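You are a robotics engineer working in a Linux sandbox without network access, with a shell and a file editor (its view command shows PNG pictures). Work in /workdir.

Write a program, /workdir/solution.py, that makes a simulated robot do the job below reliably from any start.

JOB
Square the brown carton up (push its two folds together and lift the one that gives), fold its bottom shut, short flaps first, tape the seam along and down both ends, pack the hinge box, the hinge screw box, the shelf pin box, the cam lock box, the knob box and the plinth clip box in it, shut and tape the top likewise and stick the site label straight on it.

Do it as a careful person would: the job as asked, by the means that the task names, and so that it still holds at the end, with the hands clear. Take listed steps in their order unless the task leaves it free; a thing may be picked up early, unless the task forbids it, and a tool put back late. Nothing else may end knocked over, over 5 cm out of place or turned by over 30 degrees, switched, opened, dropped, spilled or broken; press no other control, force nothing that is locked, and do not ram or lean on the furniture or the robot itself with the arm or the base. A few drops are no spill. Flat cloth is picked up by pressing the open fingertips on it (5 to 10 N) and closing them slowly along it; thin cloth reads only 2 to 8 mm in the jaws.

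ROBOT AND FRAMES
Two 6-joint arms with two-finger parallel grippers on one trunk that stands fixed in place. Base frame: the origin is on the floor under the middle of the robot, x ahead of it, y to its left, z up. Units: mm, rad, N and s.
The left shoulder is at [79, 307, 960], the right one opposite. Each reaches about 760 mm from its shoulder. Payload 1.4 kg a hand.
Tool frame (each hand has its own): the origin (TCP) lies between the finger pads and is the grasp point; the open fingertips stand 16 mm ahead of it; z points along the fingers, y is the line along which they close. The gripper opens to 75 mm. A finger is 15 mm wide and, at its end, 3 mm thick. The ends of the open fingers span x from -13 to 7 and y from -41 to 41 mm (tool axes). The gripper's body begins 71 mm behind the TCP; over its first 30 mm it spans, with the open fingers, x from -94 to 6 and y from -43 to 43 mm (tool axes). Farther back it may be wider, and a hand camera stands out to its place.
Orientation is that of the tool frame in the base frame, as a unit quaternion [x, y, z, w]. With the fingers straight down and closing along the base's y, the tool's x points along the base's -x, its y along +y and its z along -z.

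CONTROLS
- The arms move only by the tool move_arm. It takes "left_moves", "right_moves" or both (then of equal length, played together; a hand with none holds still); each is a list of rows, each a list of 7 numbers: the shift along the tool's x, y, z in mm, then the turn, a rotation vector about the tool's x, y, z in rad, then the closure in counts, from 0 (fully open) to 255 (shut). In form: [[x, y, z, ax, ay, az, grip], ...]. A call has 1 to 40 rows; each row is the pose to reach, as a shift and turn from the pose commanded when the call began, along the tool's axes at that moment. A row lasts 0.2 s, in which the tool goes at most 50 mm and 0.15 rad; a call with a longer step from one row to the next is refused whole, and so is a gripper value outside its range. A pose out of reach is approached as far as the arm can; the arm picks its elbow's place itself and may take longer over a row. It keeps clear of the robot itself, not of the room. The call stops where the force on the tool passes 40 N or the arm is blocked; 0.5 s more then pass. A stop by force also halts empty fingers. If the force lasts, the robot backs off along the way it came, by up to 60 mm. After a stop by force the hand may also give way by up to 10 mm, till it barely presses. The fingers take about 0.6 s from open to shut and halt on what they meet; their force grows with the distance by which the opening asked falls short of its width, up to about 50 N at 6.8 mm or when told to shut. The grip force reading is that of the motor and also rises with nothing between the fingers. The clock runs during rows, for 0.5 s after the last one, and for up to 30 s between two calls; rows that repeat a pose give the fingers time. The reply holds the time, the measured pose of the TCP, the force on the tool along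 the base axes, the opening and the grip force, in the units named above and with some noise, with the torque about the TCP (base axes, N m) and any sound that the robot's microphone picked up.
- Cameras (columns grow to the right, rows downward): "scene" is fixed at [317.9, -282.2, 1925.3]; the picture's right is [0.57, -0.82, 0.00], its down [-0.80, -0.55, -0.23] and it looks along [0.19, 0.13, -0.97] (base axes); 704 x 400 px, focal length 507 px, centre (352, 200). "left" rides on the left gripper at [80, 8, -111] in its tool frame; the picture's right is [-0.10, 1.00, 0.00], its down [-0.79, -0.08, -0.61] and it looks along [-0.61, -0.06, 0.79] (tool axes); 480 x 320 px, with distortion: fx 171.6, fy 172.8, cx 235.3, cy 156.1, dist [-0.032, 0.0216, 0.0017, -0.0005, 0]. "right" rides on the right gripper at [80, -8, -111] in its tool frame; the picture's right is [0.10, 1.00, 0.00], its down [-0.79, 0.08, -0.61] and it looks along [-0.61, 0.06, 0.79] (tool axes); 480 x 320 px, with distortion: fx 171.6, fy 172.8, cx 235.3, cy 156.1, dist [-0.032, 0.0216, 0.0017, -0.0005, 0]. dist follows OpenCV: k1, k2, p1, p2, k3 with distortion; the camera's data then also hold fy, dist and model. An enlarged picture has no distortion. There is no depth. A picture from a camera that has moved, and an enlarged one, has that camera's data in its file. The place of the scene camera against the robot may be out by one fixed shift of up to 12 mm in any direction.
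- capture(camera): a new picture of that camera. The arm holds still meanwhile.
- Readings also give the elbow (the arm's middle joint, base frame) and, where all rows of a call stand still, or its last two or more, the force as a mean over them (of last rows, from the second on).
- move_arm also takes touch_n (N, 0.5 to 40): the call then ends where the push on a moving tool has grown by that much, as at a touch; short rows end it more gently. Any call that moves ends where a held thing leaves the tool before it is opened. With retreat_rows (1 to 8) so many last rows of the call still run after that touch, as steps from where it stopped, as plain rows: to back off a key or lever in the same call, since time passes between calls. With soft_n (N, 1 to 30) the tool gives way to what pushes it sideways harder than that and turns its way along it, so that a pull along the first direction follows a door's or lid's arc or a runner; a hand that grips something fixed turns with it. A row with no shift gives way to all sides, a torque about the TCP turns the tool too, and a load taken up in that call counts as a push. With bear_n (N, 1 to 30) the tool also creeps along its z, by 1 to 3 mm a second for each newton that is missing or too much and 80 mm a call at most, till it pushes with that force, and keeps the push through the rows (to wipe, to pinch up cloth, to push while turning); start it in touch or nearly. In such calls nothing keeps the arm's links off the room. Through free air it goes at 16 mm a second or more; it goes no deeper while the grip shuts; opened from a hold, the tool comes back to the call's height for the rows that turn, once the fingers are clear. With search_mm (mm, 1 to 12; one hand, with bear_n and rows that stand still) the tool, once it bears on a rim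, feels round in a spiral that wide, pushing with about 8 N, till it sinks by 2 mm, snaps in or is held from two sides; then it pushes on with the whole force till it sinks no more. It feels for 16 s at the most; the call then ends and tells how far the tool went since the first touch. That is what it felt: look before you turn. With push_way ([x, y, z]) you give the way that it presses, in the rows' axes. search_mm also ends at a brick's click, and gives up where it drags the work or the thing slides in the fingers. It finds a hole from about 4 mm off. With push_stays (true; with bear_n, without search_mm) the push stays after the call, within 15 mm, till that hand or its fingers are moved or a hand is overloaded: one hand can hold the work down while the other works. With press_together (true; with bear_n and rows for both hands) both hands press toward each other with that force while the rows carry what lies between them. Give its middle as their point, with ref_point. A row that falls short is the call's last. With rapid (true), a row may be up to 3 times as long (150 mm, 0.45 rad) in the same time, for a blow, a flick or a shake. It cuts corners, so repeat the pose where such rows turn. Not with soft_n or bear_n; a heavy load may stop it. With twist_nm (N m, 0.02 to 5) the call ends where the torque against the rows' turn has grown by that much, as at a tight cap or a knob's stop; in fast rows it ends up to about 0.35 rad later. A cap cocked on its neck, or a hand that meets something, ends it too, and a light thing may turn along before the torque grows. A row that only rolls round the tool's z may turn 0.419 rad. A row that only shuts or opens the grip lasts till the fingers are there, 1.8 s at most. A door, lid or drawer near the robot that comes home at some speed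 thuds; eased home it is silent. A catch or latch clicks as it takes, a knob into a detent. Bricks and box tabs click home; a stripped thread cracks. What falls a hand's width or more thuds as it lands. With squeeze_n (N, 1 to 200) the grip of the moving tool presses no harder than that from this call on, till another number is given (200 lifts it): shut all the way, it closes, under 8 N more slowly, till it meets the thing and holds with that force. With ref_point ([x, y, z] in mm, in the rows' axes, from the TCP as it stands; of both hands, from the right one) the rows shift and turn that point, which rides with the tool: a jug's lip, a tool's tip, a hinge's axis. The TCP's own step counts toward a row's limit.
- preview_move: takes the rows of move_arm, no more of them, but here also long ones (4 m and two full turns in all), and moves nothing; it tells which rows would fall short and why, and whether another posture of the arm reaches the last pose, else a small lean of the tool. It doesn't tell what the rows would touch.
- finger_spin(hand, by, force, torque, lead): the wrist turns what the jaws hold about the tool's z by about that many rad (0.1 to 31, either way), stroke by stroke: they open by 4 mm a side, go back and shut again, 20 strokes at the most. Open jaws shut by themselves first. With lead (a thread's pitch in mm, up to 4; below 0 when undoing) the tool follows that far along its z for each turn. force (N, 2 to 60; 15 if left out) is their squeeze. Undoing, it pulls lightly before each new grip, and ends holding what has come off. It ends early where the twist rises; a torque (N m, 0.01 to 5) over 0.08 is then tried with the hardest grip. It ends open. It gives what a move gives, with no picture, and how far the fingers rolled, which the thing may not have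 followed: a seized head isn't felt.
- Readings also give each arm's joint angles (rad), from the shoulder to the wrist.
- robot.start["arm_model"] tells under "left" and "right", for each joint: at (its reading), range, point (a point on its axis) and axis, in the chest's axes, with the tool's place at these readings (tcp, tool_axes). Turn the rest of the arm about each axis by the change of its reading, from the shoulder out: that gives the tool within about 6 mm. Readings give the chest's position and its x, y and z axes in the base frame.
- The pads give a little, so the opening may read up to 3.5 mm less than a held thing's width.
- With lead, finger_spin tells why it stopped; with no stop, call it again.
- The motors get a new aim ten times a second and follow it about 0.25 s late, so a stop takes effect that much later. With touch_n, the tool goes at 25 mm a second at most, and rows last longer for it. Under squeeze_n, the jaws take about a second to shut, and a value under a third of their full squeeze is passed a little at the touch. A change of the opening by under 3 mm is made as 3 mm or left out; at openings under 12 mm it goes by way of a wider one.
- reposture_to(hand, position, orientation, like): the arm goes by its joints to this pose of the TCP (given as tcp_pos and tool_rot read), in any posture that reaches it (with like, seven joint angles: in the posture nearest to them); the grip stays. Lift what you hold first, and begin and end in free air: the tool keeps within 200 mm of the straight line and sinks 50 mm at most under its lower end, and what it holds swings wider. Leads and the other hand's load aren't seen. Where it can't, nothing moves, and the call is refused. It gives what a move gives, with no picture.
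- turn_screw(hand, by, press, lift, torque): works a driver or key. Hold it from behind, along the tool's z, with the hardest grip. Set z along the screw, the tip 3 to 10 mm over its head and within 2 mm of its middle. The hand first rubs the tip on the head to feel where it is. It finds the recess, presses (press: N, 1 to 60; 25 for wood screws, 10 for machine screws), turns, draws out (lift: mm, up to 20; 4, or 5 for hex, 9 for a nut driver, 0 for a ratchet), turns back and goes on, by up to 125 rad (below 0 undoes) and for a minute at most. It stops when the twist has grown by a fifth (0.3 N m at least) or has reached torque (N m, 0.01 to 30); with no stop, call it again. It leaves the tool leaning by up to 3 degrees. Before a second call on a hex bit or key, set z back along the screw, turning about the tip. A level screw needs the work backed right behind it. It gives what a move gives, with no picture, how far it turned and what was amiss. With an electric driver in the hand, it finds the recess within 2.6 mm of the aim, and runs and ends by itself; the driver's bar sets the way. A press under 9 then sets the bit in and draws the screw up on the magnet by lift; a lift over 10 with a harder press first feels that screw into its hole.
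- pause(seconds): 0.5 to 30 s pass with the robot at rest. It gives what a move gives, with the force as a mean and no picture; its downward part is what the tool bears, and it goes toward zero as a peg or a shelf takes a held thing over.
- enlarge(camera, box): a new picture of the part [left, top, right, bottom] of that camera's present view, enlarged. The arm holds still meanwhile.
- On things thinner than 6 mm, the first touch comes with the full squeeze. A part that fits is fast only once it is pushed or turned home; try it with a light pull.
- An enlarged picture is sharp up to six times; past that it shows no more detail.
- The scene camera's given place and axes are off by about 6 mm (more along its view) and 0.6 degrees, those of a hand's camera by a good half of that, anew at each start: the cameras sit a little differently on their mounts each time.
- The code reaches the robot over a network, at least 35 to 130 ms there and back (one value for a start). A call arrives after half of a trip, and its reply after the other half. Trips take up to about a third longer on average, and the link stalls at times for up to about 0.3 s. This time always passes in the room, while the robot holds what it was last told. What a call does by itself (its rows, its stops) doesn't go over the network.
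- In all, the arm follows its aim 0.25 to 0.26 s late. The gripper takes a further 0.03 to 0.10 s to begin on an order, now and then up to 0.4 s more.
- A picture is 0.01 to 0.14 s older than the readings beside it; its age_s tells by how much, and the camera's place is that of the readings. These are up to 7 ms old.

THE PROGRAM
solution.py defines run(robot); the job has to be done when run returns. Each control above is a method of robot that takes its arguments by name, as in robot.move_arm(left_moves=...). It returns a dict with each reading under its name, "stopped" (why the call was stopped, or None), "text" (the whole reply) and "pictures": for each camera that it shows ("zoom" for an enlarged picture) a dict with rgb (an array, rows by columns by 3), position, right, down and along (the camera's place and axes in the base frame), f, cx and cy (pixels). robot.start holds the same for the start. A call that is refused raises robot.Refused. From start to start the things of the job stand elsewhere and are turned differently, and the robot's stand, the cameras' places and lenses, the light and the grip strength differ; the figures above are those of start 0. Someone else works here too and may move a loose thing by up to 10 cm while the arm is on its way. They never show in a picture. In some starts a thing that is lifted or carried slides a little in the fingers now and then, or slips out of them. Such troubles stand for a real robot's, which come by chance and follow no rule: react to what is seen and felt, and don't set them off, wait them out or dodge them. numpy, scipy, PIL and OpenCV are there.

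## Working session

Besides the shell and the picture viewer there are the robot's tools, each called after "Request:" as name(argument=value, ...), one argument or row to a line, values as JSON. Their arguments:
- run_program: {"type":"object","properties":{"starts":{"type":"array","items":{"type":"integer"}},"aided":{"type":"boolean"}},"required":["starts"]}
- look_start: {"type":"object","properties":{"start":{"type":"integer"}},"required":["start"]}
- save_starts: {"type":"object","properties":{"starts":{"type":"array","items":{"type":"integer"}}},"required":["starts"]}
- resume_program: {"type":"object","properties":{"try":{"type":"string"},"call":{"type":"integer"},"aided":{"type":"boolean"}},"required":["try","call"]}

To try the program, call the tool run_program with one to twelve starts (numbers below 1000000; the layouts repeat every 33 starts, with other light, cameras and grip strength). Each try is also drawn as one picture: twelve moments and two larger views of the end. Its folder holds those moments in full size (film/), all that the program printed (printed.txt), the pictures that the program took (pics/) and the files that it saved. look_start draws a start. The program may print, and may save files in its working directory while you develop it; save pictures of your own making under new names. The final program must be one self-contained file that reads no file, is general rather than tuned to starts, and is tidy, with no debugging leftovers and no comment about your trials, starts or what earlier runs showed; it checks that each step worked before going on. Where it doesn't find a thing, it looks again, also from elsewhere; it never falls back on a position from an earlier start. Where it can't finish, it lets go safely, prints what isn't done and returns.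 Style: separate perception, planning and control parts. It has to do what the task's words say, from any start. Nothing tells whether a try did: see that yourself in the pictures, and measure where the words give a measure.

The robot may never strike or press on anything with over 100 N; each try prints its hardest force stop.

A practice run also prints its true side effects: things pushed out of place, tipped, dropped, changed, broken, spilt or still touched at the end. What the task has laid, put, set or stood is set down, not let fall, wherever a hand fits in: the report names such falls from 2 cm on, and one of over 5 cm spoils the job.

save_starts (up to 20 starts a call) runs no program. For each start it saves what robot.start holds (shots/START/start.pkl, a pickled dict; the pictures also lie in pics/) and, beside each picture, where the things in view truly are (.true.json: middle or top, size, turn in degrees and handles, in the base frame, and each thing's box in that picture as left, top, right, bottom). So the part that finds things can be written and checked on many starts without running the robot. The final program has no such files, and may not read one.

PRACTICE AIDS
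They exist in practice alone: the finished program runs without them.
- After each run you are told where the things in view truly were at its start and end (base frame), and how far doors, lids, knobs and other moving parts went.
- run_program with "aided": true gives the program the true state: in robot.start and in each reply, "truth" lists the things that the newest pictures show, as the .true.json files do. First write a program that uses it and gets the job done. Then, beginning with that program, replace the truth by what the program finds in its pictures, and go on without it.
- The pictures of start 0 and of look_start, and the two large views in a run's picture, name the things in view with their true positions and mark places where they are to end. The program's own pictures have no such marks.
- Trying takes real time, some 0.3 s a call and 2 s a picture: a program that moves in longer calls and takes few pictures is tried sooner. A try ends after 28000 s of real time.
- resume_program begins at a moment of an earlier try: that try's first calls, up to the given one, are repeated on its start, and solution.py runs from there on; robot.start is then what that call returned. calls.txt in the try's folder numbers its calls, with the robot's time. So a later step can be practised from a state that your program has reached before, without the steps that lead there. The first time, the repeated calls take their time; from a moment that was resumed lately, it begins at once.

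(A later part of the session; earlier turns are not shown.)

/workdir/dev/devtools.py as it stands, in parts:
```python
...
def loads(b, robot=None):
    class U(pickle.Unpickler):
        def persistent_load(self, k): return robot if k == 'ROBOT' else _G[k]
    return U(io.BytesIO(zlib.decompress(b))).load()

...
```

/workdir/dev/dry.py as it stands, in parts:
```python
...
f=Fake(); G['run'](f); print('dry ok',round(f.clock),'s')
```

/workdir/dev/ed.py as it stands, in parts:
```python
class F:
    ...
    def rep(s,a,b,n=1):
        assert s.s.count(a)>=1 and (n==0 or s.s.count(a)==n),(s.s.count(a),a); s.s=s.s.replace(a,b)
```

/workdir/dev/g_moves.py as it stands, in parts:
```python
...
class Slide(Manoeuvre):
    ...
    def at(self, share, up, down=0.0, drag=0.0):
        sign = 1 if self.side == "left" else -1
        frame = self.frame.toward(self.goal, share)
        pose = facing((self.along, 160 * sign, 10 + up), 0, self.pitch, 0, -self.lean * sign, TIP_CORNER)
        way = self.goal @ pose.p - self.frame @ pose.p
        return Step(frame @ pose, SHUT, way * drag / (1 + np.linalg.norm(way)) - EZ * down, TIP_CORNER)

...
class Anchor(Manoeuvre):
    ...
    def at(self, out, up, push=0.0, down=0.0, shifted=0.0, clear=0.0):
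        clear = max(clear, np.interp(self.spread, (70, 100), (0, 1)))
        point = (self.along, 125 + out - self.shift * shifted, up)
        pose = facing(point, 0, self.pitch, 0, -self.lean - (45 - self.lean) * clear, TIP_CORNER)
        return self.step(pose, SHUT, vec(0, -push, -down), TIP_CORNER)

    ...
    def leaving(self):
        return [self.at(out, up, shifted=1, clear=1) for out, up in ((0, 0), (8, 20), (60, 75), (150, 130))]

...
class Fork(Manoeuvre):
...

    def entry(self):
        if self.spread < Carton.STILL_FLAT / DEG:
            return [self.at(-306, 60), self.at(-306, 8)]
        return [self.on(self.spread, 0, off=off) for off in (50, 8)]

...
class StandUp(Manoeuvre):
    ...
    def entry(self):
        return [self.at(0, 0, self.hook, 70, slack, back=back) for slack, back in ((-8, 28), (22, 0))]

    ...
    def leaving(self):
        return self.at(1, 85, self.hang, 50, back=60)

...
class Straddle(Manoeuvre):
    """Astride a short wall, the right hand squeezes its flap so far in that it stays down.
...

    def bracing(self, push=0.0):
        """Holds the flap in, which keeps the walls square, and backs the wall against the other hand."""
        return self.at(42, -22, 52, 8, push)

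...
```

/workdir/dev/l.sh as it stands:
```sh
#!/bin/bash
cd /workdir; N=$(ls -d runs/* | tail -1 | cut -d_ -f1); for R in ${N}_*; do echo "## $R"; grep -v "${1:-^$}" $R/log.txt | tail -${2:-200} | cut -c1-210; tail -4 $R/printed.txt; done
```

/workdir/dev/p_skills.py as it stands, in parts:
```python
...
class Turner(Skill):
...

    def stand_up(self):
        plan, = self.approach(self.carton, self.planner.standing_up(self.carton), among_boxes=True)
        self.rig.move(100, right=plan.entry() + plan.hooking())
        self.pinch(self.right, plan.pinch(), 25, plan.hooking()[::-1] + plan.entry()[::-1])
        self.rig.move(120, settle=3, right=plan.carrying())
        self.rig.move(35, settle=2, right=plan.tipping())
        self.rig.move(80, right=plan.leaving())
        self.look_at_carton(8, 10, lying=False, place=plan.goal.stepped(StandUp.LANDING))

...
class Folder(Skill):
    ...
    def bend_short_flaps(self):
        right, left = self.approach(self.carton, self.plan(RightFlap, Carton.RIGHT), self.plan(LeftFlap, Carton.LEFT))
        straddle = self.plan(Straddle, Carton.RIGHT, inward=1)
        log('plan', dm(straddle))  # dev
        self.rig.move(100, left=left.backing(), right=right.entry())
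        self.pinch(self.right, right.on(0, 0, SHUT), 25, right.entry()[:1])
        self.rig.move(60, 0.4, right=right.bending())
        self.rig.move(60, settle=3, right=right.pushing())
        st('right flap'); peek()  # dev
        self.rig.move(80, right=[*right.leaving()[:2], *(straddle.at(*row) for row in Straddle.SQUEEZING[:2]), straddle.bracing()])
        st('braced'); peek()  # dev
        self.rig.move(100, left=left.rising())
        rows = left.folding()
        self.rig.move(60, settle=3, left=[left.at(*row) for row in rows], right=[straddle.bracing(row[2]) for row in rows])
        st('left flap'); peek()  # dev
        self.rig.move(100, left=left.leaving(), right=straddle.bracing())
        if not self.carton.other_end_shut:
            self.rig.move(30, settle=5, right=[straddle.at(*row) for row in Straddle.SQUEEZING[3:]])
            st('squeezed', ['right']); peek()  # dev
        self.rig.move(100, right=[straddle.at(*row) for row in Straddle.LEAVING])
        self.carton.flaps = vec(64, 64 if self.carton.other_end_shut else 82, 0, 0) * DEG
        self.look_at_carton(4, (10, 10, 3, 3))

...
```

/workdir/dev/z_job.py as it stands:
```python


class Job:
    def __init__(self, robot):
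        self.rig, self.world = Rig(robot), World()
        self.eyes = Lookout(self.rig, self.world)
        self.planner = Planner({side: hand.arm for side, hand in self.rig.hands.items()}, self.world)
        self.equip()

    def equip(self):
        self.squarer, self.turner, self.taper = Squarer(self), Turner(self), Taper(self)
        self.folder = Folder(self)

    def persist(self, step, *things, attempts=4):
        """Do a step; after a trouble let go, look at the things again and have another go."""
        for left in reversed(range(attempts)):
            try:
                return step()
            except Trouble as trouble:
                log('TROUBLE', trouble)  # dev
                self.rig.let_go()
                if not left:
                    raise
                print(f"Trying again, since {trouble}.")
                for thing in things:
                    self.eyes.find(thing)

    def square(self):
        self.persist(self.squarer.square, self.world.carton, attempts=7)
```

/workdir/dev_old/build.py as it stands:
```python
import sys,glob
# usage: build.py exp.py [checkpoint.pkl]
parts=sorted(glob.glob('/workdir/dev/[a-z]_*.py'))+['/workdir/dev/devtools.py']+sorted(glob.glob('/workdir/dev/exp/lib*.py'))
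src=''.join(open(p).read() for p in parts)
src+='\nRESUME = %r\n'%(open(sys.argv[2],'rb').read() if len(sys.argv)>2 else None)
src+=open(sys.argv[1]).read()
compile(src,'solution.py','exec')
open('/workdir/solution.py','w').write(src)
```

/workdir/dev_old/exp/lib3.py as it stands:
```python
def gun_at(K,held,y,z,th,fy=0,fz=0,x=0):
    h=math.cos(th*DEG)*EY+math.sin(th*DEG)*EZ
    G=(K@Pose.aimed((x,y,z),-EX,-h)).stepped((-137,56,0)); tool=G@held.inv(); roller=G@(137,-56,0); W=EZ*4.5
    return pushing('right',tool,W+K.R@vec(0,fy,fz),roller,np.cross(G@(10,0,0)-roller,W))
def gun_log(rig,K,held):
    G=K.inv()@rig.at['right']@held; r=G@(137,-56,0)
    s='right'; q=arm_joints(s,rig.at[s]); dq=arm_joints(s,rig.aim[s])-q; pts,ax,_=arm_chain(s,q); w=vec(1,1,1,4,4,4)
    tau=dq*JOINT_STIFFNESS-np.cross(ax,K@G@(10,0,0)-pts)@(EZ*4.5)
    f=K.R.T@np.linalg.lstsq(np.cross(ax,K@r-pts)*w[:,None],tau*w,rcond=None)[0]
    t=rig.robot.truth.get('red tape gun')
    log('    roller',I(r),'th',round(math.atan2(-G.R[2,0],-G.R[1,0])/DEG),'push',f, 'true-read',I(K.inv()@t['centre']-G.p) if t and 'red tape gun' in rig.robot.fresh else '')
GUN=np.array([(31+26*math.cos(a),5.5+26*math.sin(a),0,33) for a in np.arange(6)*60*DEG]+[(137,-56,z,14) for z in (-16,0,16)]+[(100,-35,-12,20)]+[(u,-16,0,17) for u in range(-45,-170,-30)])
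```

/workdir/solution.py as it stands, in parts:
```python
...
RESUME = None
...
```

View /tmp/m.png

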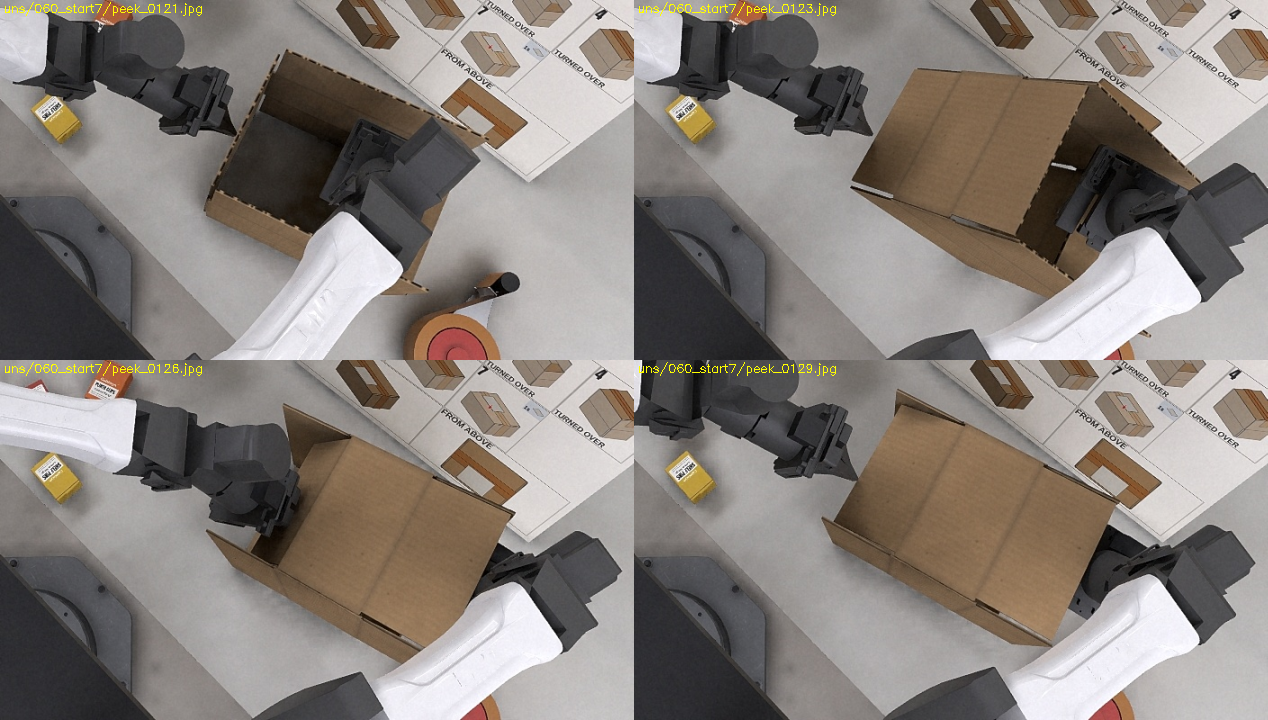

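```bash
cd /workdir && cat dev/devtools.py dev/build.py dev/dry.py dev/ed.py
```

```text
# ---------------- development aids (not part of the final program) ----------------
import pickle, json, time, sys, io, zlib
np.set_printoptions(precision=1, suppress=True, linewidth=170)
_LOG = []; DRY = False; STRICT = False; _G = globals()
def log(*a):
    _LOG.append(' '.join(f'{x:.2f}' if isinstance(x, float) else str(x) for x in a))
    with open('log.txt', 'w') as f: f.write('\n'.join(_LOG) + '\n')
def I(v): return ','.join(str(int(round(x))) for x in v)

class Spy:
    def __init__(self, robot, n0=0):
        self._r = robot; self.n = n0; self.Refused = robot.Refused; self.start = robot.start
        self.truth = {t['name']: t for t in robot.start.get('truth', [])}; self.fresh = list(self.truth); self.clock = 0
    def __getattr__(self, name):
        f = getattr(self._r, name)
        def call(**k):
            r = f(**k); self.n += 1
            self.clock = r.get('clock', self.clock)
            if r.get('truth'):
                self.truth.update({t['name']: t for t in r['truth']}); self.fresh = [t['name'] for t in r['truth']]
            extra = [l for l in r['text'].split('\n') if not l.startswith(('clock', 'left_', 'right_', 'chest', 'taken', 'left joints', 'right joints', 'stops so far'))]
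            if extra and name not in ('enlarge',): log('   !!', self.n, ' | '.join(extra).replace('; the commanded pose is now the measured one','').replace(', approached as far as the arm can',''))
            if r.get('stopped') and STRICT: raise RuntimeError(r['stopped'])
            return r
        return call

class _P(pickle.Pickler):
    def persistent_id(self, o):
        if isinstance(o, type) and _G.get(o.__name__) is o and o.__name__ != 'Rotation': return o.__name__
        if isinstance(o, Spy): return 'ROBOT'
def dumps(o):
    b = io.BytesIO(); _P(b).dump(o); return zlib.compress(b.getvalue(), 3)
def loads(b, robot=None):
    class U(pickle.Unpickler):
        def persistent_load(self, k): return robot if k == 'ROBOT' else _G[k]
    return U(io.BytesIO(zlib.decompress(b))).load()

def checkpoint(job, name):
    job.rig.note(job.rig.robot.pause(seconds=0.5))
    for v in job.eyes.wide.values(): v.rgb = None
    with open(f'cp_{name}.pkl', 'wb') as f: f.write(dumps((job.rig.robot.n, job)))
    log('== checkpoint', name, 'call', job.rig.robot.n, f't{job.rig.robot.clock:.0f}')

def begin(robot):
    spy = Spy(robot)
    if not RESUME: job = Job(spy)
    else: spy.n, job = loads(RESUME, spy); job.equip()
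    _G['JOB'] = job
    return job

def st(tag, sides=SIDES):
    rig = JOB.rig
    log(f'[{rig.robot.n}] {tag}', *[f'| {s[0]} tip {I(h.at @ TIP)} lag {I(h.at.p - h.aim.p)} push {I(h.push())} g{h.gap:.1f}' for s, h in rig.hands.items() if s in sides])

def zoom(centre, radius, camera='scene'):
    v = JOB.eyes.whole(camera); c = np.array(centre, float)
    return JOB.eyes.view(camera, [c + v.pose.R[:, 1] * radius, c - v.pose.R[:, 1] * radius])

def carton_truth():
    r = JOB.rig.robot; T = r.truth; out = []
    for n in sorted(r.fresh):
        t = T[n]
        if n == 'brown carton': out.append(f"carton {I(t['centre'])} yaw {t['yaw']} tilt {t['tilt']}")
        elif 'carton' in n and 'now' in t and (abs(t['now']) > 1.5): out.append(''.join(w[0] for w in n.split()[2:]) + f" {t['now']:.0f}")
    if out: log('    truth:', ', '.join(out))

def why(P, m, *touched, balls=None):
    arm = P.arms[m.side]; w = P.world; worst = (9, '')
    groups = {'table': w.blocks()[:1], 'stand': list(w.STAND), **{t.name[:6]: t.blocks() for t in w.things() if t.name not in [x.name for x in touched]}}
    for k, s in enumerate(m.outline()):
        r = arm.room(s.pose); q = arm.joints(s.pose)
        worst = min(worst, (r / 12 / DEG, f'step{k} joints {None if q is None else I(q / DEG)}'))
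        if q is None: continue
        worst = min(worst, (arm.room(arm.aim(s, m.load())) / 6 / DEG, f'step{k} aim'))
        B = arm_balls(arm, q, np.vstack([hand_balls(s.opening), m.load().balls])); want = wanted_gaps(B)
        for n, b in groups.items():
            g = Obstacles(b).gaps(B); i = np.argmin(g / want); worst = min(worst, (g[i] / want[i], f'step{k} ball{i} {n} {g[i]:.0f}mm'))
        if balls is not None:
            g = Obstacles(w.STAND[:1], balls).gaps(B); i = np.argmin(g / want); worst = min(worst, (g[i] / want[i] + 1e-6, f'step{k} ball{i} balls {g[i]:.0f}mm'))
    return worst[1]
def dm(m): return type(m).__name__ + '(' + ' '.join(f'{getattr(m, k)}' for k in m.choices) + f') {m.ease:.2f}'

PEEK = True; SAVE = True
def peek(centre=None, radius=230):
    if PEEK and not DRY:
        c = JOB.world.carton; v = zoom(c.place.p + (0, 0, 100) if centre is None else centre, radius); carton_truth()
        cv2.imwrite(f'peek_{JOB.rig.robot.n:04d}.jpg', v.rgb[..., ::-1])
def overlay(v,things=(),scale=1.0,hid=True):
    im=v.rgb[...,::-1].copy()
    if hid: im[v.hidden>0.5]=(im[v.hidden>0.5]*0.7+np.array([70,0,70])).clip(0,255)
    for t in things:
        if t.place:
            for s in t.solids():
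                p=v.project(t.place@s)
                if np.abs(p).max()<5000: cv2.polylines(im,[cv2.convexHull((p*8).round().astype(np.int32))],True,(0,255,0),1,cv2.LINE_AA,3)
    return cv2.resize(im,None,fx=scale,fy=scale,interpolation=cv2.INTER_AREA)
def seen(t, was, views, last, fits):
    extra = f' spread {t.spread / DEG:.0f} flaps {I(t.flaps / DEG)}' if isinstance(t, Carton) else ''
    text = f'  saw {t.name} by {"".join(v.camera[0] for v in views)} {last} ' + (f'at {I(t.place.p[:2])}/{t.place.yaw / DEG:.0f} moved {I(t.place.p[:2] - was.p[:2])}/{(t.place.yaw - was.yaw) / DEG:.1f}{extra}' if fits else 'FAILED')
    if 'JOB' not in _G: return print(text)
    n = JOB.rig.robot.n; log(f'[{n}]' + text)
    if SAVE:
        cv2.imwrite(f'saw_{n:04d}.jpg', np.hstack([overlay(v, [t], 320 / v.size[1]) for v in views]))
        slim = [copy.copy(v) for v in views]
        for v in slim: vars(v).pop('tone', None)
        open(f'saw_{n:04d}.pkl', 'wb').write(dumps((t.supposed(place=was), slim)))
def stages(robot, *names):
    job = begin(robot)
    try:
        for name in names:
            eval('job.' + name); checkpoint(job, re.sub(r'\W', '', name.split('.')[-1].replace(' ', '2')))
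    except Trouble as e: log('TROUBLE', e)
import sys,glob
# usage: build.py exp.py [checkpoint.pkl]   |  build.py final
parts=sorted(glob.glob('/workdir/dev/[a-z]_*.py'))
src=''.join(open(p).read() for p in parts)
if sys.argv[1]=='final':
    src=''.join(l for l in src.splitlines(True) if not l.rstrip().endswith('# dev'))
else:
    src+=open('/workdir/dev/devtools.py').read()+'\nRESUME = %r\n'%(open(sys.argv[2],'rb').read() if len(sys.argv)>2 else None)+open(sys.argv[1]).read()
compile(src,'solution.py','exec')
open('/workdir/solution.py','w').write(src)
# dry.py: run /workdir/solution.py against an ideal robot (no physics)
import pickle,sys,os,numpy as np
os.chdir('/tmp'); G={}; import re; src=open('/workdir/solution.py').read(); i=src.index('    def approach(self, thing'); src=src[:i]+re.sub(r'if [^\n]*\.gap [^\n]*:','if 0:',src[i:]); src=src.replace('if not 7 < flat - self.span() < 32','if 0').replace('if self.span() < 380','if 0'); exec(compile(src,'/workdir/solution.py','exec'),G)
Pose,Rotation,SIDES=G['Pose'],G['Rotation'],G['SIDES']
class Fake:
    class Refused(Exception): pass
    def __init__(s):
        s.start=pickle.load(open(f'/workdir/shots/{sys.argv[1] if len(sys.argv)>1 else 7}/start.pkl','rb')); s.pics=s.start['pictures']; s.clock=0
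        s.P={h:Pose(s.start[h+'_tcp_pos'],Rotation.from_quat(s.start[h+'_tool_rot']).as_matrix()) for h in SIDES}; s.g={h:0 for h in SIDES}
        if G['RESUME']:
            H=G['loads'](G['RESUME'])[1].rig.hands; s.P={h:H[h].told for h in SIDES}; s.g={h:255-H[h].opening*3.4 for h in SIDES}
        s.start.update(s.r())
    def r(s):
        d=dict(stopped=None,text='clock',clock=s.clock)
        for h in SIDES: d.update({h+'_tcp_pos':s.P[h].p,h+'_tool_rot':Rotation.from_matrix(s.P[h].R).as_quat(),h+'_contact_force':[0,0,0],h+'_moment':[0,0,0],h+'_finger_gap':75*(1-s.g[h]/255)})
        return d
    def move_arm(s,**k):
        for h in SIDES:
            if h+'_moves' in k:
                P=[Pose()]+[Pose(r[:3],G['spun'](r[3:6])) for r in k[h+'_moves']]; g=np.max([a.gap(b) for a,b in zip(P,P[1:])],0); assert g[0]<50 and g[1]<.15,g
                r=k[h+'_moves'][-1]; s.P[h]=s.P[h]@P[-1]; s.g[h]=r[6]; n=len(k[h+'_moves'])
        s.clock+=n*.2+.6; return s.r()
    def reposture_to(s,hand,position,orientation): s.P[hand]=Pose(position,Rotation.from_quat(orientation).as_matrix()); return s.r()
    def pause(s,seconds): return s.r()
    def capture(s,camera): return dict(pictures=s.pics,text='clock')
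    def enlarge(s,camera,box): return dict(pictures={'zoom':s.pics[camera]},text='clock')
G['DRY']=True
def survey(s):
    w=G['loads'](open('/workdir/dev/layouts.pkl','rb').read())[int(sys.argv[1])]
    for a,b in zip((s.world.carton,s.world.gun,s.world.label,s.world.card,*s.world.boxes),(w.carton,w.gun,w.label,w.card,*w.boxes)): a.place=b.place
    s.world.edge=round(w.edge/50-.3)*50
    for h in (s.rig.right,s.rig.left): s.step_aside(h)
    s.world.surveyed=True
G['Lookout'].survey=survey; G['Lookout'].boxes_moved=lambda s:False; G['Lookout'].find=lambda *a,**k: None
G['log']=lambda *a: print(*[f'{x:.2f}' if isinstance(x,float) else x for x in a]) if str(a[0]).strip().startswith(('??','plan','TROUBLE')) else None
f=Fake(); G['run'](f); print('dry ok',round(f.clock),'s')
class F:
    def __init__(s,n): s.n='/workdir/dev/'+n; s.s=open(s.n).read()
    def __enter__(s): return s
    def __exit__(s,t,*a):
        if t is None: open(s.n,'w').write(s.s)
    def sub(s,a,b,new):
        i=s.s.index(a); j=s.s.index(b,i) if b else len(s.s); s.s=s.s[:i]+new+s.s[j:]
    def rep(s,a,b,n=1):
        assert s.s.count(a)>=1 and (n==0 or s.s.count(a)==n),(s.s.count(a),a); s.s=s.s.replace(a,b)
```

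```bash
cd /workdir && cat dev/n_lookout.py dev/h_planner.py
```

```text
# ======================================================================================
# Control: looking
# ======================================================================================

class Lookout:
    """Takes the pictures and keeps the world up to date with them."""

    ASIDE = {"left": (75, -15, 115, 65, 0, 0), "right": (-100, -15, 115, 65, 0, 0)}
    SURVEY_POSTURES = {
        "left": ((-5, 10, 100, 10, -45, 105), (-60, 0, 145, 15, 50, 100), (-10, -10, 90, 75, 0, 15),
                 (-30, 10, 70, 80, -20, -15), (-35, -10, 100, 55, -20, -55), (-50, 10, 105, 15, 5, -100),
                 (-15, 10, 130, -15, -50, -95), (20, 0, 120, 80, -50, -105)),
        "right": ((-70, 10, 115, 55, 60, 95), (-25, -10, 145, 65, 65, 85), (-5, 10, 135, -30, 70, 100),
                  (55, -10, 130, 20, -15, 65), (15, 10, 100, 45, 0, -10), (75, -5, 145, 75, -65, -55),
                  (55, 10, 90, 70, -20, -105), (-5, -5, 125, -15, 60, -85))}
    ANY_YAW, SLIGHT_YAW = np.arange(0, 180, 15) * DEG, np.arange(-48, 49, 8) * DEG

    def __init__(self, rig, world):
        self.rig, self.world, self.drift, self.whites = rig, world, Pose(), {}
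        self.wide = {camera: View(picture, camera) for camera, picture in rig.robot.start["pictures"].items()}
        self.seats = {side: hand.read.inv() @ self.wide[side].told for side, hand in rig.hands.items()}

    def whole(self, camera):
        """The camera's whole view as it is placed now, without a new picture."""
        wide = self.wide[camera]
        wide.pose = self.rig.hands[camera].at @ self.seats[camera] if camera in SIDES else self.drift @ wide.told
        return wide

    def view(self, camera, points=None):
        """A new picture of the part of a camera's view that holds these points."""
        wide, hand = self.whole(camera), self.rig.hands.get(camera)
        box = (0, 0, *wide.size) if points is None else wide.box_round(points)
        reply = self.rig.robot.enlarge(camera=camera, box=[int(value) for value in box])
        view = View(reply["pictures"]["zoom"], camera, hand and hand.read)
        view.pose = hand.arm.camera(hand.read, view.told)[0] if hand else self.drift @ view.told
        view.white = self.whites.get(camera, view.white)
        for each in self.rig.hands.values():
            parts = arm_parts(each.arm, each.arm.joints(each.read) + each.arm.offsets, each.at, each.gap)
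            view.hide(parts[:3] if each is hand else parts + [placed(each.at, each.load.balls)])
        return view

    def region(self, centre, half, height):
        return cuboid((-half[0], -half[1], 0), (*half, height)) + centre

    def step_aside(self, hand):
        self.rig.travel(hand, Step(hand.arm.chain(vec(*self.ASIDE[hand.side]) * DEG)[1]), self.world.blocks())

    def shows(self, camera, point):
        wide = self.whole(camera)
        return (wide.pose.inv() @ point)[2] > 60 and np.all(np.abs(wide.project(point) / wide.size - 0.5) < 0.5)

    def views_of(self, thing, reach):
        """New pictures of a thing and its surroundings from each camera that has it in view."""
        corners = thing.corners()
        points = cuboid(corners.min(0) - (reach, reach, 0), corners.max(0) + (reach, reach, 0))
        views = [self.view(camera, points) for camera in self.wide if self.shows(camera, points.mean(0))]
        return views if thing is self.world.carton else [self.screened(view, points.mean(0)) for view in views]

    def screened(self, view, point):
        """The view, with those of the carton's panels marked that stand before a point."""
        for screen in self.world.carton.screens(view.pose.p, point):
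            fill_hull(view.hidden, view.project(screen))
        return view

    def find(self, thing):
        """Locate a thing anew: where it was, then farther round, then with the hands looking from elsewhere."""
        corners, place = thing.corners(), thing.place
        if thing.locate(self.views_of(thing, 30), place.p, (25, 25), place.yaw + vec(0, -6, 6) * DEG):
            return
        for stage in range(3):
            for hand in self.rig.hands.values():
                if stage and not hand.busy:
                    self.watch(hand, corners.mean(0), distance=200 + 90 * stage)
            if thing.locate(self.views_of(thing, 140), place.p, (140, 140), place.yaw + thing.turns):
                return
        raise Trouble(f"the {thing.name} is not to be seen")

    def watch(self, hand, point, taken=np.zeros((0, 4)), **given):
        """Take a hand to where its camera sees a point, clear of the balls that are taken; False if there is no room."""
        glance, blocks = Glance(Pose(point), side=hand.side, camera=self.seats[hand.side], **given), self.world.blocks()
        taken = np.vstack([taken, self.rig.hands[other(hand.side)].balls()]) + (0, 0, 0, 35)
        glance = glance.suited({hand.side: hand.arm}, Obstacles(blocks, taken))
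        if glance.ease > 0.2:
            self.rig.travel(hand, Step(glance.outline()[0].pose), blocks)
        return glance.ease > 0.2

    def give_way(self, hand, point, taken):
        """Take an idle hand out of the room that the other arm needs, if possible to where it sees a point."""
        if Obstacles(self.world.STAND[1:2], taken).gaps(hand.balls()).min() < 35 and not self.watch(hand, point, taken):
            self.step_aside(hand)

    def boxes_moved(self):
        """Look from above whether the loose boxes are still where they were, and find those that are not."""
        boxes = [box for box in self.world.boxes if box.place]
        view = boxes and self.view("scene", np.vstack([box.corners() + shift for box in boxes for shift in (-20, 20)]))
        moved = [box for box in boxes if box.missing_from(self.screened(view, box.place.p))]
        for box in moved:
            self.find(box)
        return bool(moved)

    def searches(self):
        """For each thing, the middle and half size of the part of the table to search, and its yaws."""
        world, z = self.world, self.world.height
        searches = {box: (vec(480, 140, z), (290, 300), self.ANY_YAW) for box in world.boxes}
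        searches[world.carton] = (vec(460, -280, z), (200, 220), self.SLIGHT_YAW)
        searches[world.gun] = (vec(500, -610, z), (220, 200), self.SLIGHT_YAW)
        searches[world.label] = (vec(620, 60, z), (180, 220), self.SLIGHT_YAW)
        searches[world.card] = (vec(700, -220, z), (250, 250), self.SLIGHT_YAW / 2)
        return searches

    def survey(self):
        """Look at the table from above and from both hands, calibrate, and locate everything."""
        rig, world = self.rig, self.world
        for hand in (rig.right, rig.left):
            self.step_aside(hand)
        self.whites["scene"] = table_colour([self.view("scene")], world.height)
        overviews = [self.view("scene", self.region((x, y, world.height), half, 60))
                     for x, y, half in ((480, 140, (270, 270)), (480, -400, (280, 370)), (740, -220, (260, 400)))]
        close = {side: self.tour(hand) for side, hand in rig.hands.items()}
        self.make_out(overviews + close["left"] + close["right"])
        for hand in rig.hands.values():
            hand.aim = hand.arm.real(hand.told)
        world.surveyed = True

    def tour(self, hand):
        """Pictures of the table from a hand in a round of postures."""
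        views = []
        for posture in self.SURVEY_POSTURES[hand.side]:
            self.rig.travel(hand, Step(hand.arm.chain(vec(*posture) * DEG)[1]), self.world.blocks())
            self.rig.note(self.rig.robot.pause(seconds=0.5))
            views.append(self.view(hand.side))
        self.step_aside(hand)
        self.whites[hand.side] = table_colour(views, self.world.height)
        for view in views:
            view.white = self.whites[hand.side]
        return views

    def make_out(self, views):
        """Calibrate on the plainest things, find the others, and calibrate again on all of them."""
        world, searches = self.world, self.searches()
        arms = {side: hand.arm for side, hand in self.rig.hands.items()}
        dark_box, *bright_boxes = world.boxes
        plainest = [thing for thing in (world.carton, *bright_boxes) if thing.spot(views, *searches[thing])]
        first = Calibration(arms, views, plainest)
        first.solve((75, 20))
        world.height = first.height
        for thing in (world.carton, world.gun, world.label, *world.boxes):
            if thing is dark_box:
                dark_box.lookalikes = [world.label.place @ cuboid(*Label.FEEDER)]
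            if not thing.spot(views, *self.searches()[thing]):
                raise Trouble(f"the {thing.name} is nowhere to be seen")
        final = Calibration(arms, views, [world.carton, world.gun, world.label, *world.boxes], first)
        if min(final.solve((25,)).values()) < 5:
            raise Trouble("the cameras do not agree on what lies on the table")
        self.drift, world.height = final.drift, final.height
        world.card.spot(views, *self.searches()[world.card])
        world.edge = table_edge(views, world.height, world.things())


# ======================================================================================
# Planning: where to do what
# ======================================================================================

class Planner:
    """Suits the manoeuvres to the world and picks the places for them."""

    GOOD = 0.45
    WORK_X, WORK_Y, WORK_YAW = 460.0, -255.0, 22 * DEG

    def __init__(self, arms, world):
        self.arms, self.world = arms, world

    def suit(self, manoeuvre, *touched, balls=None):
        return manoeuvre.suited(self.arms, Obstacles(self.world.blocks(*touched), balls))

    def supposing(self, **things):
        """A planner for the world as it would be with these things changed."""
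        world = copy.copy(self.world)
        vars(world).update(things)
        return Planner(self.arms, world)

    def room_round(self, balls, *touched):
        """The least distance of some balls from what stands on the table."""
        return Obstacles(self.world.blocks(*touched)[1:]).gaps(balls).min()

    def places(self, xs, ys, yaws):
        return [Pose.flat(x, y, self.world.height, yaw) for x, y, yaw in itertools.product(xs, ys, yaws)]

    def squaring(self, *gone):
        """The anchor and the fork that open the carton where it lies, and the ease of it all."""
        carton = self.world.carton
        base = carton.base()

        @functools.cache
        def after_shift(shift):
            swept = np.vstack([carton.opened(spread * DEG, shift).balls() for spread in (75, 145)])
            room = self.room_round(swept, carton, *gone) / 12
            square = carton.opened(math.pi / 2, shift)
            strayed = square.supposed(place=square.place.moved((-10, -30, 0)))
            return room if room < 0 else min(room, self.standing_up(square).ease, self.standing_up(strayed).ease + 0.3)

        @functools.cache
        def suited(kind, shift, along):
            return self.suit(kind(base, shift=shift, along=along, spread=carton.spread / DEG), carton, *gone)

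        def ease_of(option):
            found = min(after_shift(option[0]), ((base @ (option[1], 125, 0))[0] - self.world.edge - 15) / 10)
            for kind in (Anchor, Fork):
                found = found - 1 if found < 0 else min(found, suited(kind, *option).ease)
            return found

        options = itertools.product((0, 25, 50, 75, 100), (0, -18, 18, -32, 32))
        best, found = choose(options, ease_of, lambda option: option[0] / 500 + abs(option[1]) / 300)
        return suited(Anchor, *best), suited(Fork, *best), found

    def making_room(self, good_enough):
        """Where the gun and then the flat carton have to go for the squaring; None for each that may stay."""
        carton, gun = self.world.carton, self.world.gun
        if self.squaring()[2] > good_enough:
            return None, None

        def ease_of(place):
            moved = carton.supposed(place=place)
            if place is carton.place:
                return min(self.GOOD, self.squaring(gun)[2]) / self.GOOD
            found = min(self.room_round(moved.balls(), carton, gun) / 10, (place.p[0] - self.world.edge - 95) / 10)
            found = found if found < 0 else min(found, *(slide.ease for slide in self.sliding(place, gun)))
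            found = found if found < 0 else min(found, self.supposing(carton=moved).squaring(gun)[2])
            return min(self.GOOD, found) / self.GOOD

        x, y, _ = carton.place.p
        places = self.places(x + vec(0, -35, 35, -70, 70, 100), y + vec(0, -25, -50, 25, 50),
                             {carton.place.yaw, np.clip(carton.place.yaw, -3 * DEG, 8 * DEG)})
        place, _ = choose([carton.place, *places], ease_of,
                          lambda place: 0.1 * (place is not carton.place) + carton.place.gap(place)[0] / 500)
        later = self.supposing(carton=carton.supposed(place=place))
        blocked = later.squaring()[2] < 0.8 * min(self.GOOD, later.squaring(gun)[2])
        blocked |= place is not carton.place and Obstacles(gun.blocks()).gaps(later.world.carton.balls()).min() < 8
        return self.gun_aside(later) if blocked else None, None if place is carton.place else place

    def sliding(self, goal, *gone):
        carton = self.world.carton
        return [self.suit(Slide(carton.place, goal=goal, side=side), carton, *gone) for side in SIDES]

    def carrying_gun(self, goal):
        """The manoeuvre that lays the gun down at a goal; its ease takes in the room that the gun has there."""
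        gun = self.world.gun
        balls = Gun.load(gun.supposed(place=goal).frame()).balls
        room = min(self.room_round(balls, gun) / 15, (balls[:, 0].min() - self.world.edge + 25) / 20)
        if room < 0:
            return GunCarry(gun.place, ease=room - 1)
        carry = self.suit(GunCarry(gun.place, goal=goal), gun)
        return carry.varied(ease=min(room, carry.ease))

    def gun_aside(self, later):
        gun = self.world.gun

        def ease_of(place):
            moved = gun.supposed(place=place)
            found = min(self.carrying_gun(place).ease, later.room_round(Gun.load(moved.frame()).balls, gun) / 15)
            found = found if found < 0 else min(found, later.supposing(gun=moved).squaring()[2])
            return min(self.GOOD, found) / self.GOOD

        x, y, _ = gun.place.p
        places = self.places(x + vec(0, -50, 40, -100), y - vec(30, 60, 90, 120), vec(15, 0, -15) * DEG)
        return choose(places, ease_of, lambda place: np.dot(gun.place.gap(place), (1 / 500, 0.2)))[0]

    def holding_gun(self, place):
        return self.suit(GunHold(place, goal=place), self.world.gun)

    def gun_parking(self):
        """Where to lay the gun so that it can be taken for taping and is out of the carton's way."""
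        world = self.world
        carton = Obstacles(world.carton.blocks())

        def ease_of(place):
            found = min(1, (carton.gaps(Gun.load(place.moved(EZ * Gun.MIDDLE_HEIGHT)).balls).min() - 30) / 30)
            for manoeuvre in (self.holding_gun, self.carrying_gun):
                found = found - 1 if found < 0 else min(found, manoeuvre(place).ease)
            return found

        places = self.places(range(380, 501, 30), range(-490, -611, -30), vec(35, 45, 55, 65) * DEG)
        return choose(places, ease_of, lambda place: math.dist(place.p[:2], (410, -550)) / 400)[0]

    def work_place(self):
        """Where to stand the carton: near the place that suits both arms best, and clear of everything."""
        world = self.world
        standing = world.carton.supposed(lying=False, spread=math.pi / 2, place=Pose()).balls()
        obstacles = Obstacles(world.blocks(world.carton)[1:] + world.gun.supposed(place=world.gun.home).blocks())

        def ease_of(place):
            return min(1, obstacles.gaps(placed(place, standing)).min() / 30, (place.p[0] - world.edge - 100) / 20)

        places = self.places(self.WORK_X + np.arange(-45, 31, 15), self.WORK_Y + np.arange(-45, 46, 15), [self.WORK_YAW])
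        return choose(places, ease_of, lambda place: math.dist(place.p[:2], (self.WORK_X, self.WORK_Y)) / 100)[0]

    def standing_up(self, carton):
        edge = carton.place.stepped((carton.depth(), -85 * math.cos(carton.spread), 0))
        length = carton.depth() + Carton.HALF_HEIGHT + Carton.FLAP
        goal = self.work_place().stepped(-StandUp.LANDING)
        return self.suit(StandUp(edge, goal=goal, length=length), carton)

    def laying_down(self):
        """For both hands, the manoeuvre that lays the carton down with its open end toward the robot."""
        world, carton = self.world, self.world.carton
        foot = carton.place.stepped((Carton.HALF_WIDTH, 0, 0))

        @functools.cache
        def suited(goal, side):
            return self.suit(LayDown(foot, goal=goal, side=side), carton)

        def ease_of(goal):
            laid = carton.laid_down(goal)
            found = min(1, self.room_round(laid.balls(), carton) / 40, (laid.corners()[:, 0].min() - world.edge - 5) / 20)
            for side in SIDES:
                found = found - 1 if found < 0 else min(found, suited(goal, side).ease)
            return found if found < 0 else min(found, self.standing_up(laid).ease)

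        goals = self.places(range(290, 441, 25), range(-200, -291, -30), vec(5, 14) * DEG)
        best, _ = choose(goals, ease_of, lambda goal: math.dist(goal.p[:2], (365, -245)) / 400)
        return [suited(best, side) for side in SIDES]
```

```bash
cd /workdir/dev && python3 - <<'E'
from ed import F
with F('build.py') as f:
    f.rep("(open(sys.argv[2],'rb').read() if len(sys.argv)>2 else None)","([open(a,'rb').read() for a in sys.argv[2:]],)")
with F('devtools.py') as f:
    f.rep("else: spy.n, job = loads(RESUME, spy); job.equip()","""else:
        spy.n, job = min((loads(b, spy) for b in RESUME), key=lambda c: sum(math.dist(h.read.p, robot.start[s + '_tcp_pos']) for s, h in c[1].rig.hands.items())); job.equip()""")
with F('dry.py') as f:
    f.rep("G['loads'](G['RESUME'])","G['loads'](G['RESUME'][0])")
with F('p_skills.py') as f:
    f.rep("right=[*right.leaving()[:2], *(straddle.at(*row) for row in Straddle.SQUEEZING[:2]), straddle.bracing()])",
          "right=[*right.leaving(), *straddle.entry(), straddle.bracing()])")
with F('g_moves.py') as f:
    f.rep("""    def bracing(self""","""    def entry(self):
        return [self.at(*row) for row in (self.LEAVING[-1], *self.SQUEEZING[:2])]

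    def bracing(self""")
with F('z_job.py') as f:
    f.s+='''
    def stand_up(self):
        self.persist(self.turner.stand_up, self.world.carton)

    def park_gun(self):
        self.persist(self.taper.park_gun, self.world.gun)
'''
E
echo "def run(robot): stages(robot,'folder.fold()','taper.tape()','turner.lay_down()','stand_up( )')" > exp/b.py
python3 build.py exp/b.py ../runs/060_start{7,0}/cp_park_gun.pkl && OMP_NUM_THREADS=1 python3 dry.py 7 | tail -3
```

```text
plan LayDown(80 80 48) 1.00 LayDown(40 60 48) 1.00
plan StandUp(35 80 -90) 1.00
dry ok 212 s
```

Request:
resume_program(
  try="060_start7",
  call=111,
  aided=true,
)

```text
start 7: the program ran to its end; ended at 349 s after 81 calls; force stops 0; side effects: site tape gun is still touched; site carton front bottom is still touched; picture: runs/061_start7/film.png
truly, at the start (base frame, mm): brown carton middle [411.0, -120.0, 742.0], turned -90.0 degrees; hinge box middle [405.0, 319.0, 758.0], turned -64.0 degrees; brown carton inside top [366.0, -120.0, 828.0], turned -90.0 degrees; hinge screw box middle [342.0, 158.0, 756.0], turned 165.0 degrees; shelf pin box middle [289.0, 64.0, 754.0], turned 177.0 degrees; cam lock box middle [524.0, 317.0, 757.0], turned -144.0 degrees; knob box middle [295.0, 280.0, 759.0], turned 122.0 degrees; plinth clip box middle [437.0, 108.0, 757.0], turned -72.0 degrees; site label middle [580.0, 127.0, 815.0], turned -111.0 degrees; brown carton left bottom flap middle [321.0, -84.0, 749.0], turned to 0.0 degrees (shut 90.0, open 0.0); brown carton front bottom flap middle [317.0, -119.0, 742.0], turned to 0.0 degrees (shut 90.0, open 0.0); brown carton left wall middle [411.0, -85.0, 749.0], turned to 2.0 degrees (shut 90.0, open 0.0);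 brown carton back bottom flap middle [316.0, -289.0, 752.0], turned to 0.0 degrees (shut 90.0, open 0.0); brown carton left top flap middle [501.0, -86.0, 749.0], turned to 0.0 degrees (shut 90.0, open 0.0); brown carton front top flap middle [505.0, -121.0, 742.0], turned to 0.0 degrees (shut 90.0, open 0.0); brown carton back wall middle [410.0, -290.0, 752.0], turned to 178.0 degrees (shut 90.0, open 0.0)
truly, at the end (base frame, mm): brown carton middle [361.0, -284.0, 876.0], turned -71.0 degrees; hinge box middle [405.0, 319.0, 758.0], turned -64.0 degrees; brown carton inside top [443.0, -256.0, 921.0], turned -71.0 degrees; hinge screw box middle [342.0, 158.0, 756.0], turned 165.0 degrees; shelf pin box middle [289.0, 64.0, 754.0], turned 177.0 degrees; cam lock box middle [524.0, 317.0, 757.0], turned -144.0 degrees; knob box middle [295.0, 280.0, 759.0], turned 122.0 degrees; plinth clip box middle [437.0, 108.0, 757.0], turned -72.0 degrees; site label middle [580.0, 127.0, 815.0], turned -111.0 degrees; brown carton back bottom flap middle [499.0, -241.0, 960.0], turned to 41.4 degrees (shut 90.0, open 0.0); red tape gun middle [517.0, -451.0, 988.0], turned -134.0 degrees; brown carton left bottom flap middle [418.0, -184.0, 924.0], turned to 88.8 degrees (shut 90.0, open 0.0); brown carton front bottom flap middle [397.0, -272.0, 947.0], turned to 62.6 degrees (shut 90.0, open 0.0); brown carton left wall middle [405.0, -142.0, 876.0], turned to 88.7 degrees (shut 90.0, open 0.0); brown carton back wall middle [526.0, -232.0, 876.0], turned to 91.3 degrees (shut 90.0, open 0.0); brown carton right bottom flap middle [469.0, -332.0, 922.0], turned to 91.1 degrees (shut 90.0, open 0.0)
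truly, parts that move: brown carton left bottom flap turns from 90 (shut) to 0 (open) degrees: 0 at the start, 0 to 160.9 on the way, 88.8 at the end; brown carton front bottom flap turns from 90 (shut) to 0 (open) degrees: 0 at the start, -1.5 to 78.9 on the way, 62.6 at the end; brown carton left wall turns from 90 (shut) to 0 (open) degrees: 2 at the start, 2 to 135 on the way, 88.7 at the end; brown carton back bottom flap turns from 90 (shut) to 0 (open) degrees: 0 at the start, -5.8 to 80.3 on the way, 41.4 at the end; brown carton left top flap turns from 90 (shut) to 0 (open) degrees: 0 at the start, 0 to 0 on the way, -0 at the end; brown carton front top flap turns from 90 (shut) to 0 (open) degrees: 0 at the start, -0.2 to 1.8 on the way, -0.2 at the end; brown carton back wall turns from 90 (shut) to 0 (open) degrees: 178 at the start, 45 to 178 on the way, 91.3 at the end; brown carton back top flap turns from 90 (shut) to 0 (open) degrees: 0 at the start, 0 to 3.5 on the way, 1.8 at the end
```

```bash
cd /workdir && dev/l.sh '^plan.* \(1.00\|0.[89]\)' 90
```

```text
## runs/061_start7
[116]  saw carton by srl [0.36, 0.8, 0.8, 0.81] at 463,-256/22 moved 2,0/-0.2 spread 85 flaps 0,0,-2,3
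[120] right flap | l tip 421,-147,894 lag 0,6,-7 push 0,-1,0 g0.0 | r tip 475,-305,907 lag 20,-4,23 push 0,1,-7 g50.3
    truth: carton 377,-296,876 yaw -71.0 tilt 90, bw 92, lw 88, rbf 111, rw 88
[122] braced | l tip 422,-148,896 lag 0,4,-6 push 0,-1,0 g0.0 | r tip 495,-363,880 lag 5,1,12 push 0,0,-4 g51.5
    truth: carton 380,-297,876 yaw -71.0 tilt 90, bw 92, lw 88, rbf 132, rw 88
[125] left flap | l tip 440,-209,882 lag 18,-27,53 push 0,1,-6 g0.0 | r tip 495,-366,877 lag 2,4,10 push 0,0,-3 g51.5
    truth: carton 379,-299,876 yaw -70.0 tilt 90, bw 92, lbf 131, lw 88, rbf 133, rw 88
   !! 128 stopped in row 8 (right hand): the held thing left the tool
[128] squeezed | r tip 496,-372,873 lag 0,0,0 push 0,0,0 g16.8
    truth: carton 380,-285,878 yaw -73.0 tilt 90, bw 93, lbf 73, lw 87, rbf 167, rw 87
[133]  saw carton by srl [0.36, 0.79, 0.79, 0.79] at 470,-266/18 moved 6,-10/-4.4 spread 87 flaps 71,89,-2,0
    truth: carton 382,-292,876 yaw -72.0 tilt 90, bw 92, lbf 73, lw 88
[139]  saw carton by srl [0.38, 0.83, 0.82, 0.82] at 470,-266/18 moved 0,0/0.4 spread 88 flaps 72,88,-4,0
[140] straddle | r tip 423,-154,883 lag 5,-4,16 push 0,0,-6 g65.9
    truth: carton 382,-292,876 yaw -73.0 tilt 90, bw 92, lbf 134, lw 88
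[142] squeezed | r tip 421,-155,880 lag 0,0,0 push 0,0,0 g23.0
    truth: carton 379,-288,877 yaw -73.0 tilt 90, bw 92, lbf 161, lw 88
[147]  saw carton by srl [0.38, 0.84, 0.84, 0.84] at 468,-259/18 moved -2,7/-0.4 spread 88 flaps 81,89,-4,0
    truth: carton 380,-285,876 yaw -73.0 tilt 90, bw 92, lbf 86, lw 88
[152]  saw carton by srl [0.36, 0.82, 0.82, 0.82] at 467,-259/18 moved 0,0/0.4 spread 87 flaps 83,90,0,0
[156] 80 | l tip 467,-175,931 lag 25,-25,114 push -2,2,-8 g2.7
    truth: carton 386,-286,876 yaw -72.0 tilt 90, bbf 80, bw 92, lbf 90, lw 88, rbf 91
[162]  saw carton by srl [0.32, 0.85, 0.85, 0.83] at 470,-263/17 moved 3,-4/-0.8 spread 88 flaps 84,85,0,40
    truth: carton 384,-288,876 yaw -73.0 tilt 90, bbf 41, bw 92, lbf 86, lw 88
[167]  saw carton by srl [0.36, 0.81, 0.81, 0.81] at 470,-263/17 moved 0,-1/0.1 spread 88 flaps 86,86,0,42
[171] 80 | l tip 422,-191,936 lag 12,-14,76 push 0,1,-9 g2.7
    truth: carton 386,-287,876 yaw -74.0 tilt 90, bbf 41, bw 92, fbf 79, lbf 90, lw 88, rbf 91
[177]  saw carton by srl [0.35, 0.86, 0.86, 0.85] at 473,-260/17 moved 3,4/-0.7 spread 88 flaps 88,88,41,37
    truth: carton 388,-284,876 yaw -73.0 tilt 90, bbf 41, bw 92, fbf 40, lbf 89, lw 88
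== checkpoint fold call 178 t309
[181]  saw tape gun by r [0.52, 0.99, 0.99, 0.99] at 407,-551/36 moved -3,-2/0.7
[184] gun up | r tip 386,-590,822 lag -10,-1,-21 push 0,0,1 g21.8
[191]  saw carton by s [0.35, 0.9, 0.89, 0.9] at 473,-259/17 moved 0,0/0.4 spread 88 flaps 88,86,41,40
   !! 192 stopped in row 22 (left hand): the arm was blocked (hand on something outside)
TROUBLE stopped in row 22 (left hand): the arm was blocked (hand on something outside); the commanded pose is now the measured one
```

View /workdir/runs/061_start7/film.png

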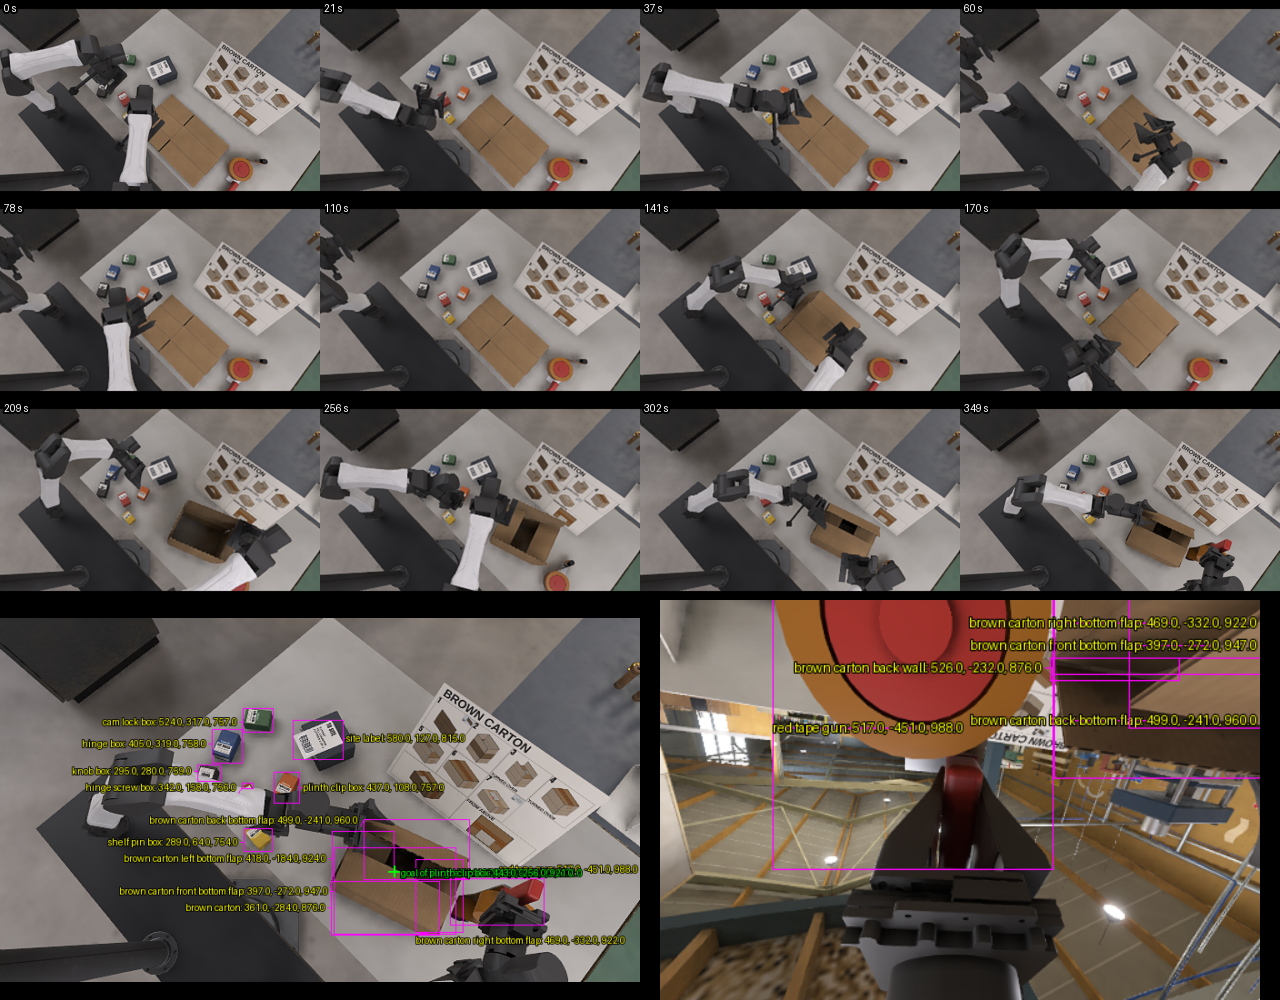

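```bash
cd /workdir && tail -5 runs/061_start7/calls.txt | cut -c1-400; ls runs/061_start7/film | head -20; grep -n -i "def press\|def shut\|95\b" dev_old/exp/lib3.py dev_old/exp/g*.py | head -20
```

```text
188 336.6 s move_arm
189 341.3 s move_arm
190 343.3 s move_arm
191 343.4 s enlarge
192 349.4 s move_arm
00_0s.png
01_21s.png
02_37s.png
03_60s.png
04_78s.png
05_110s.png
06_141s.png
07_170s.png
08_209s.png
09_256s.png
10_302s.png
11_349s.png
```

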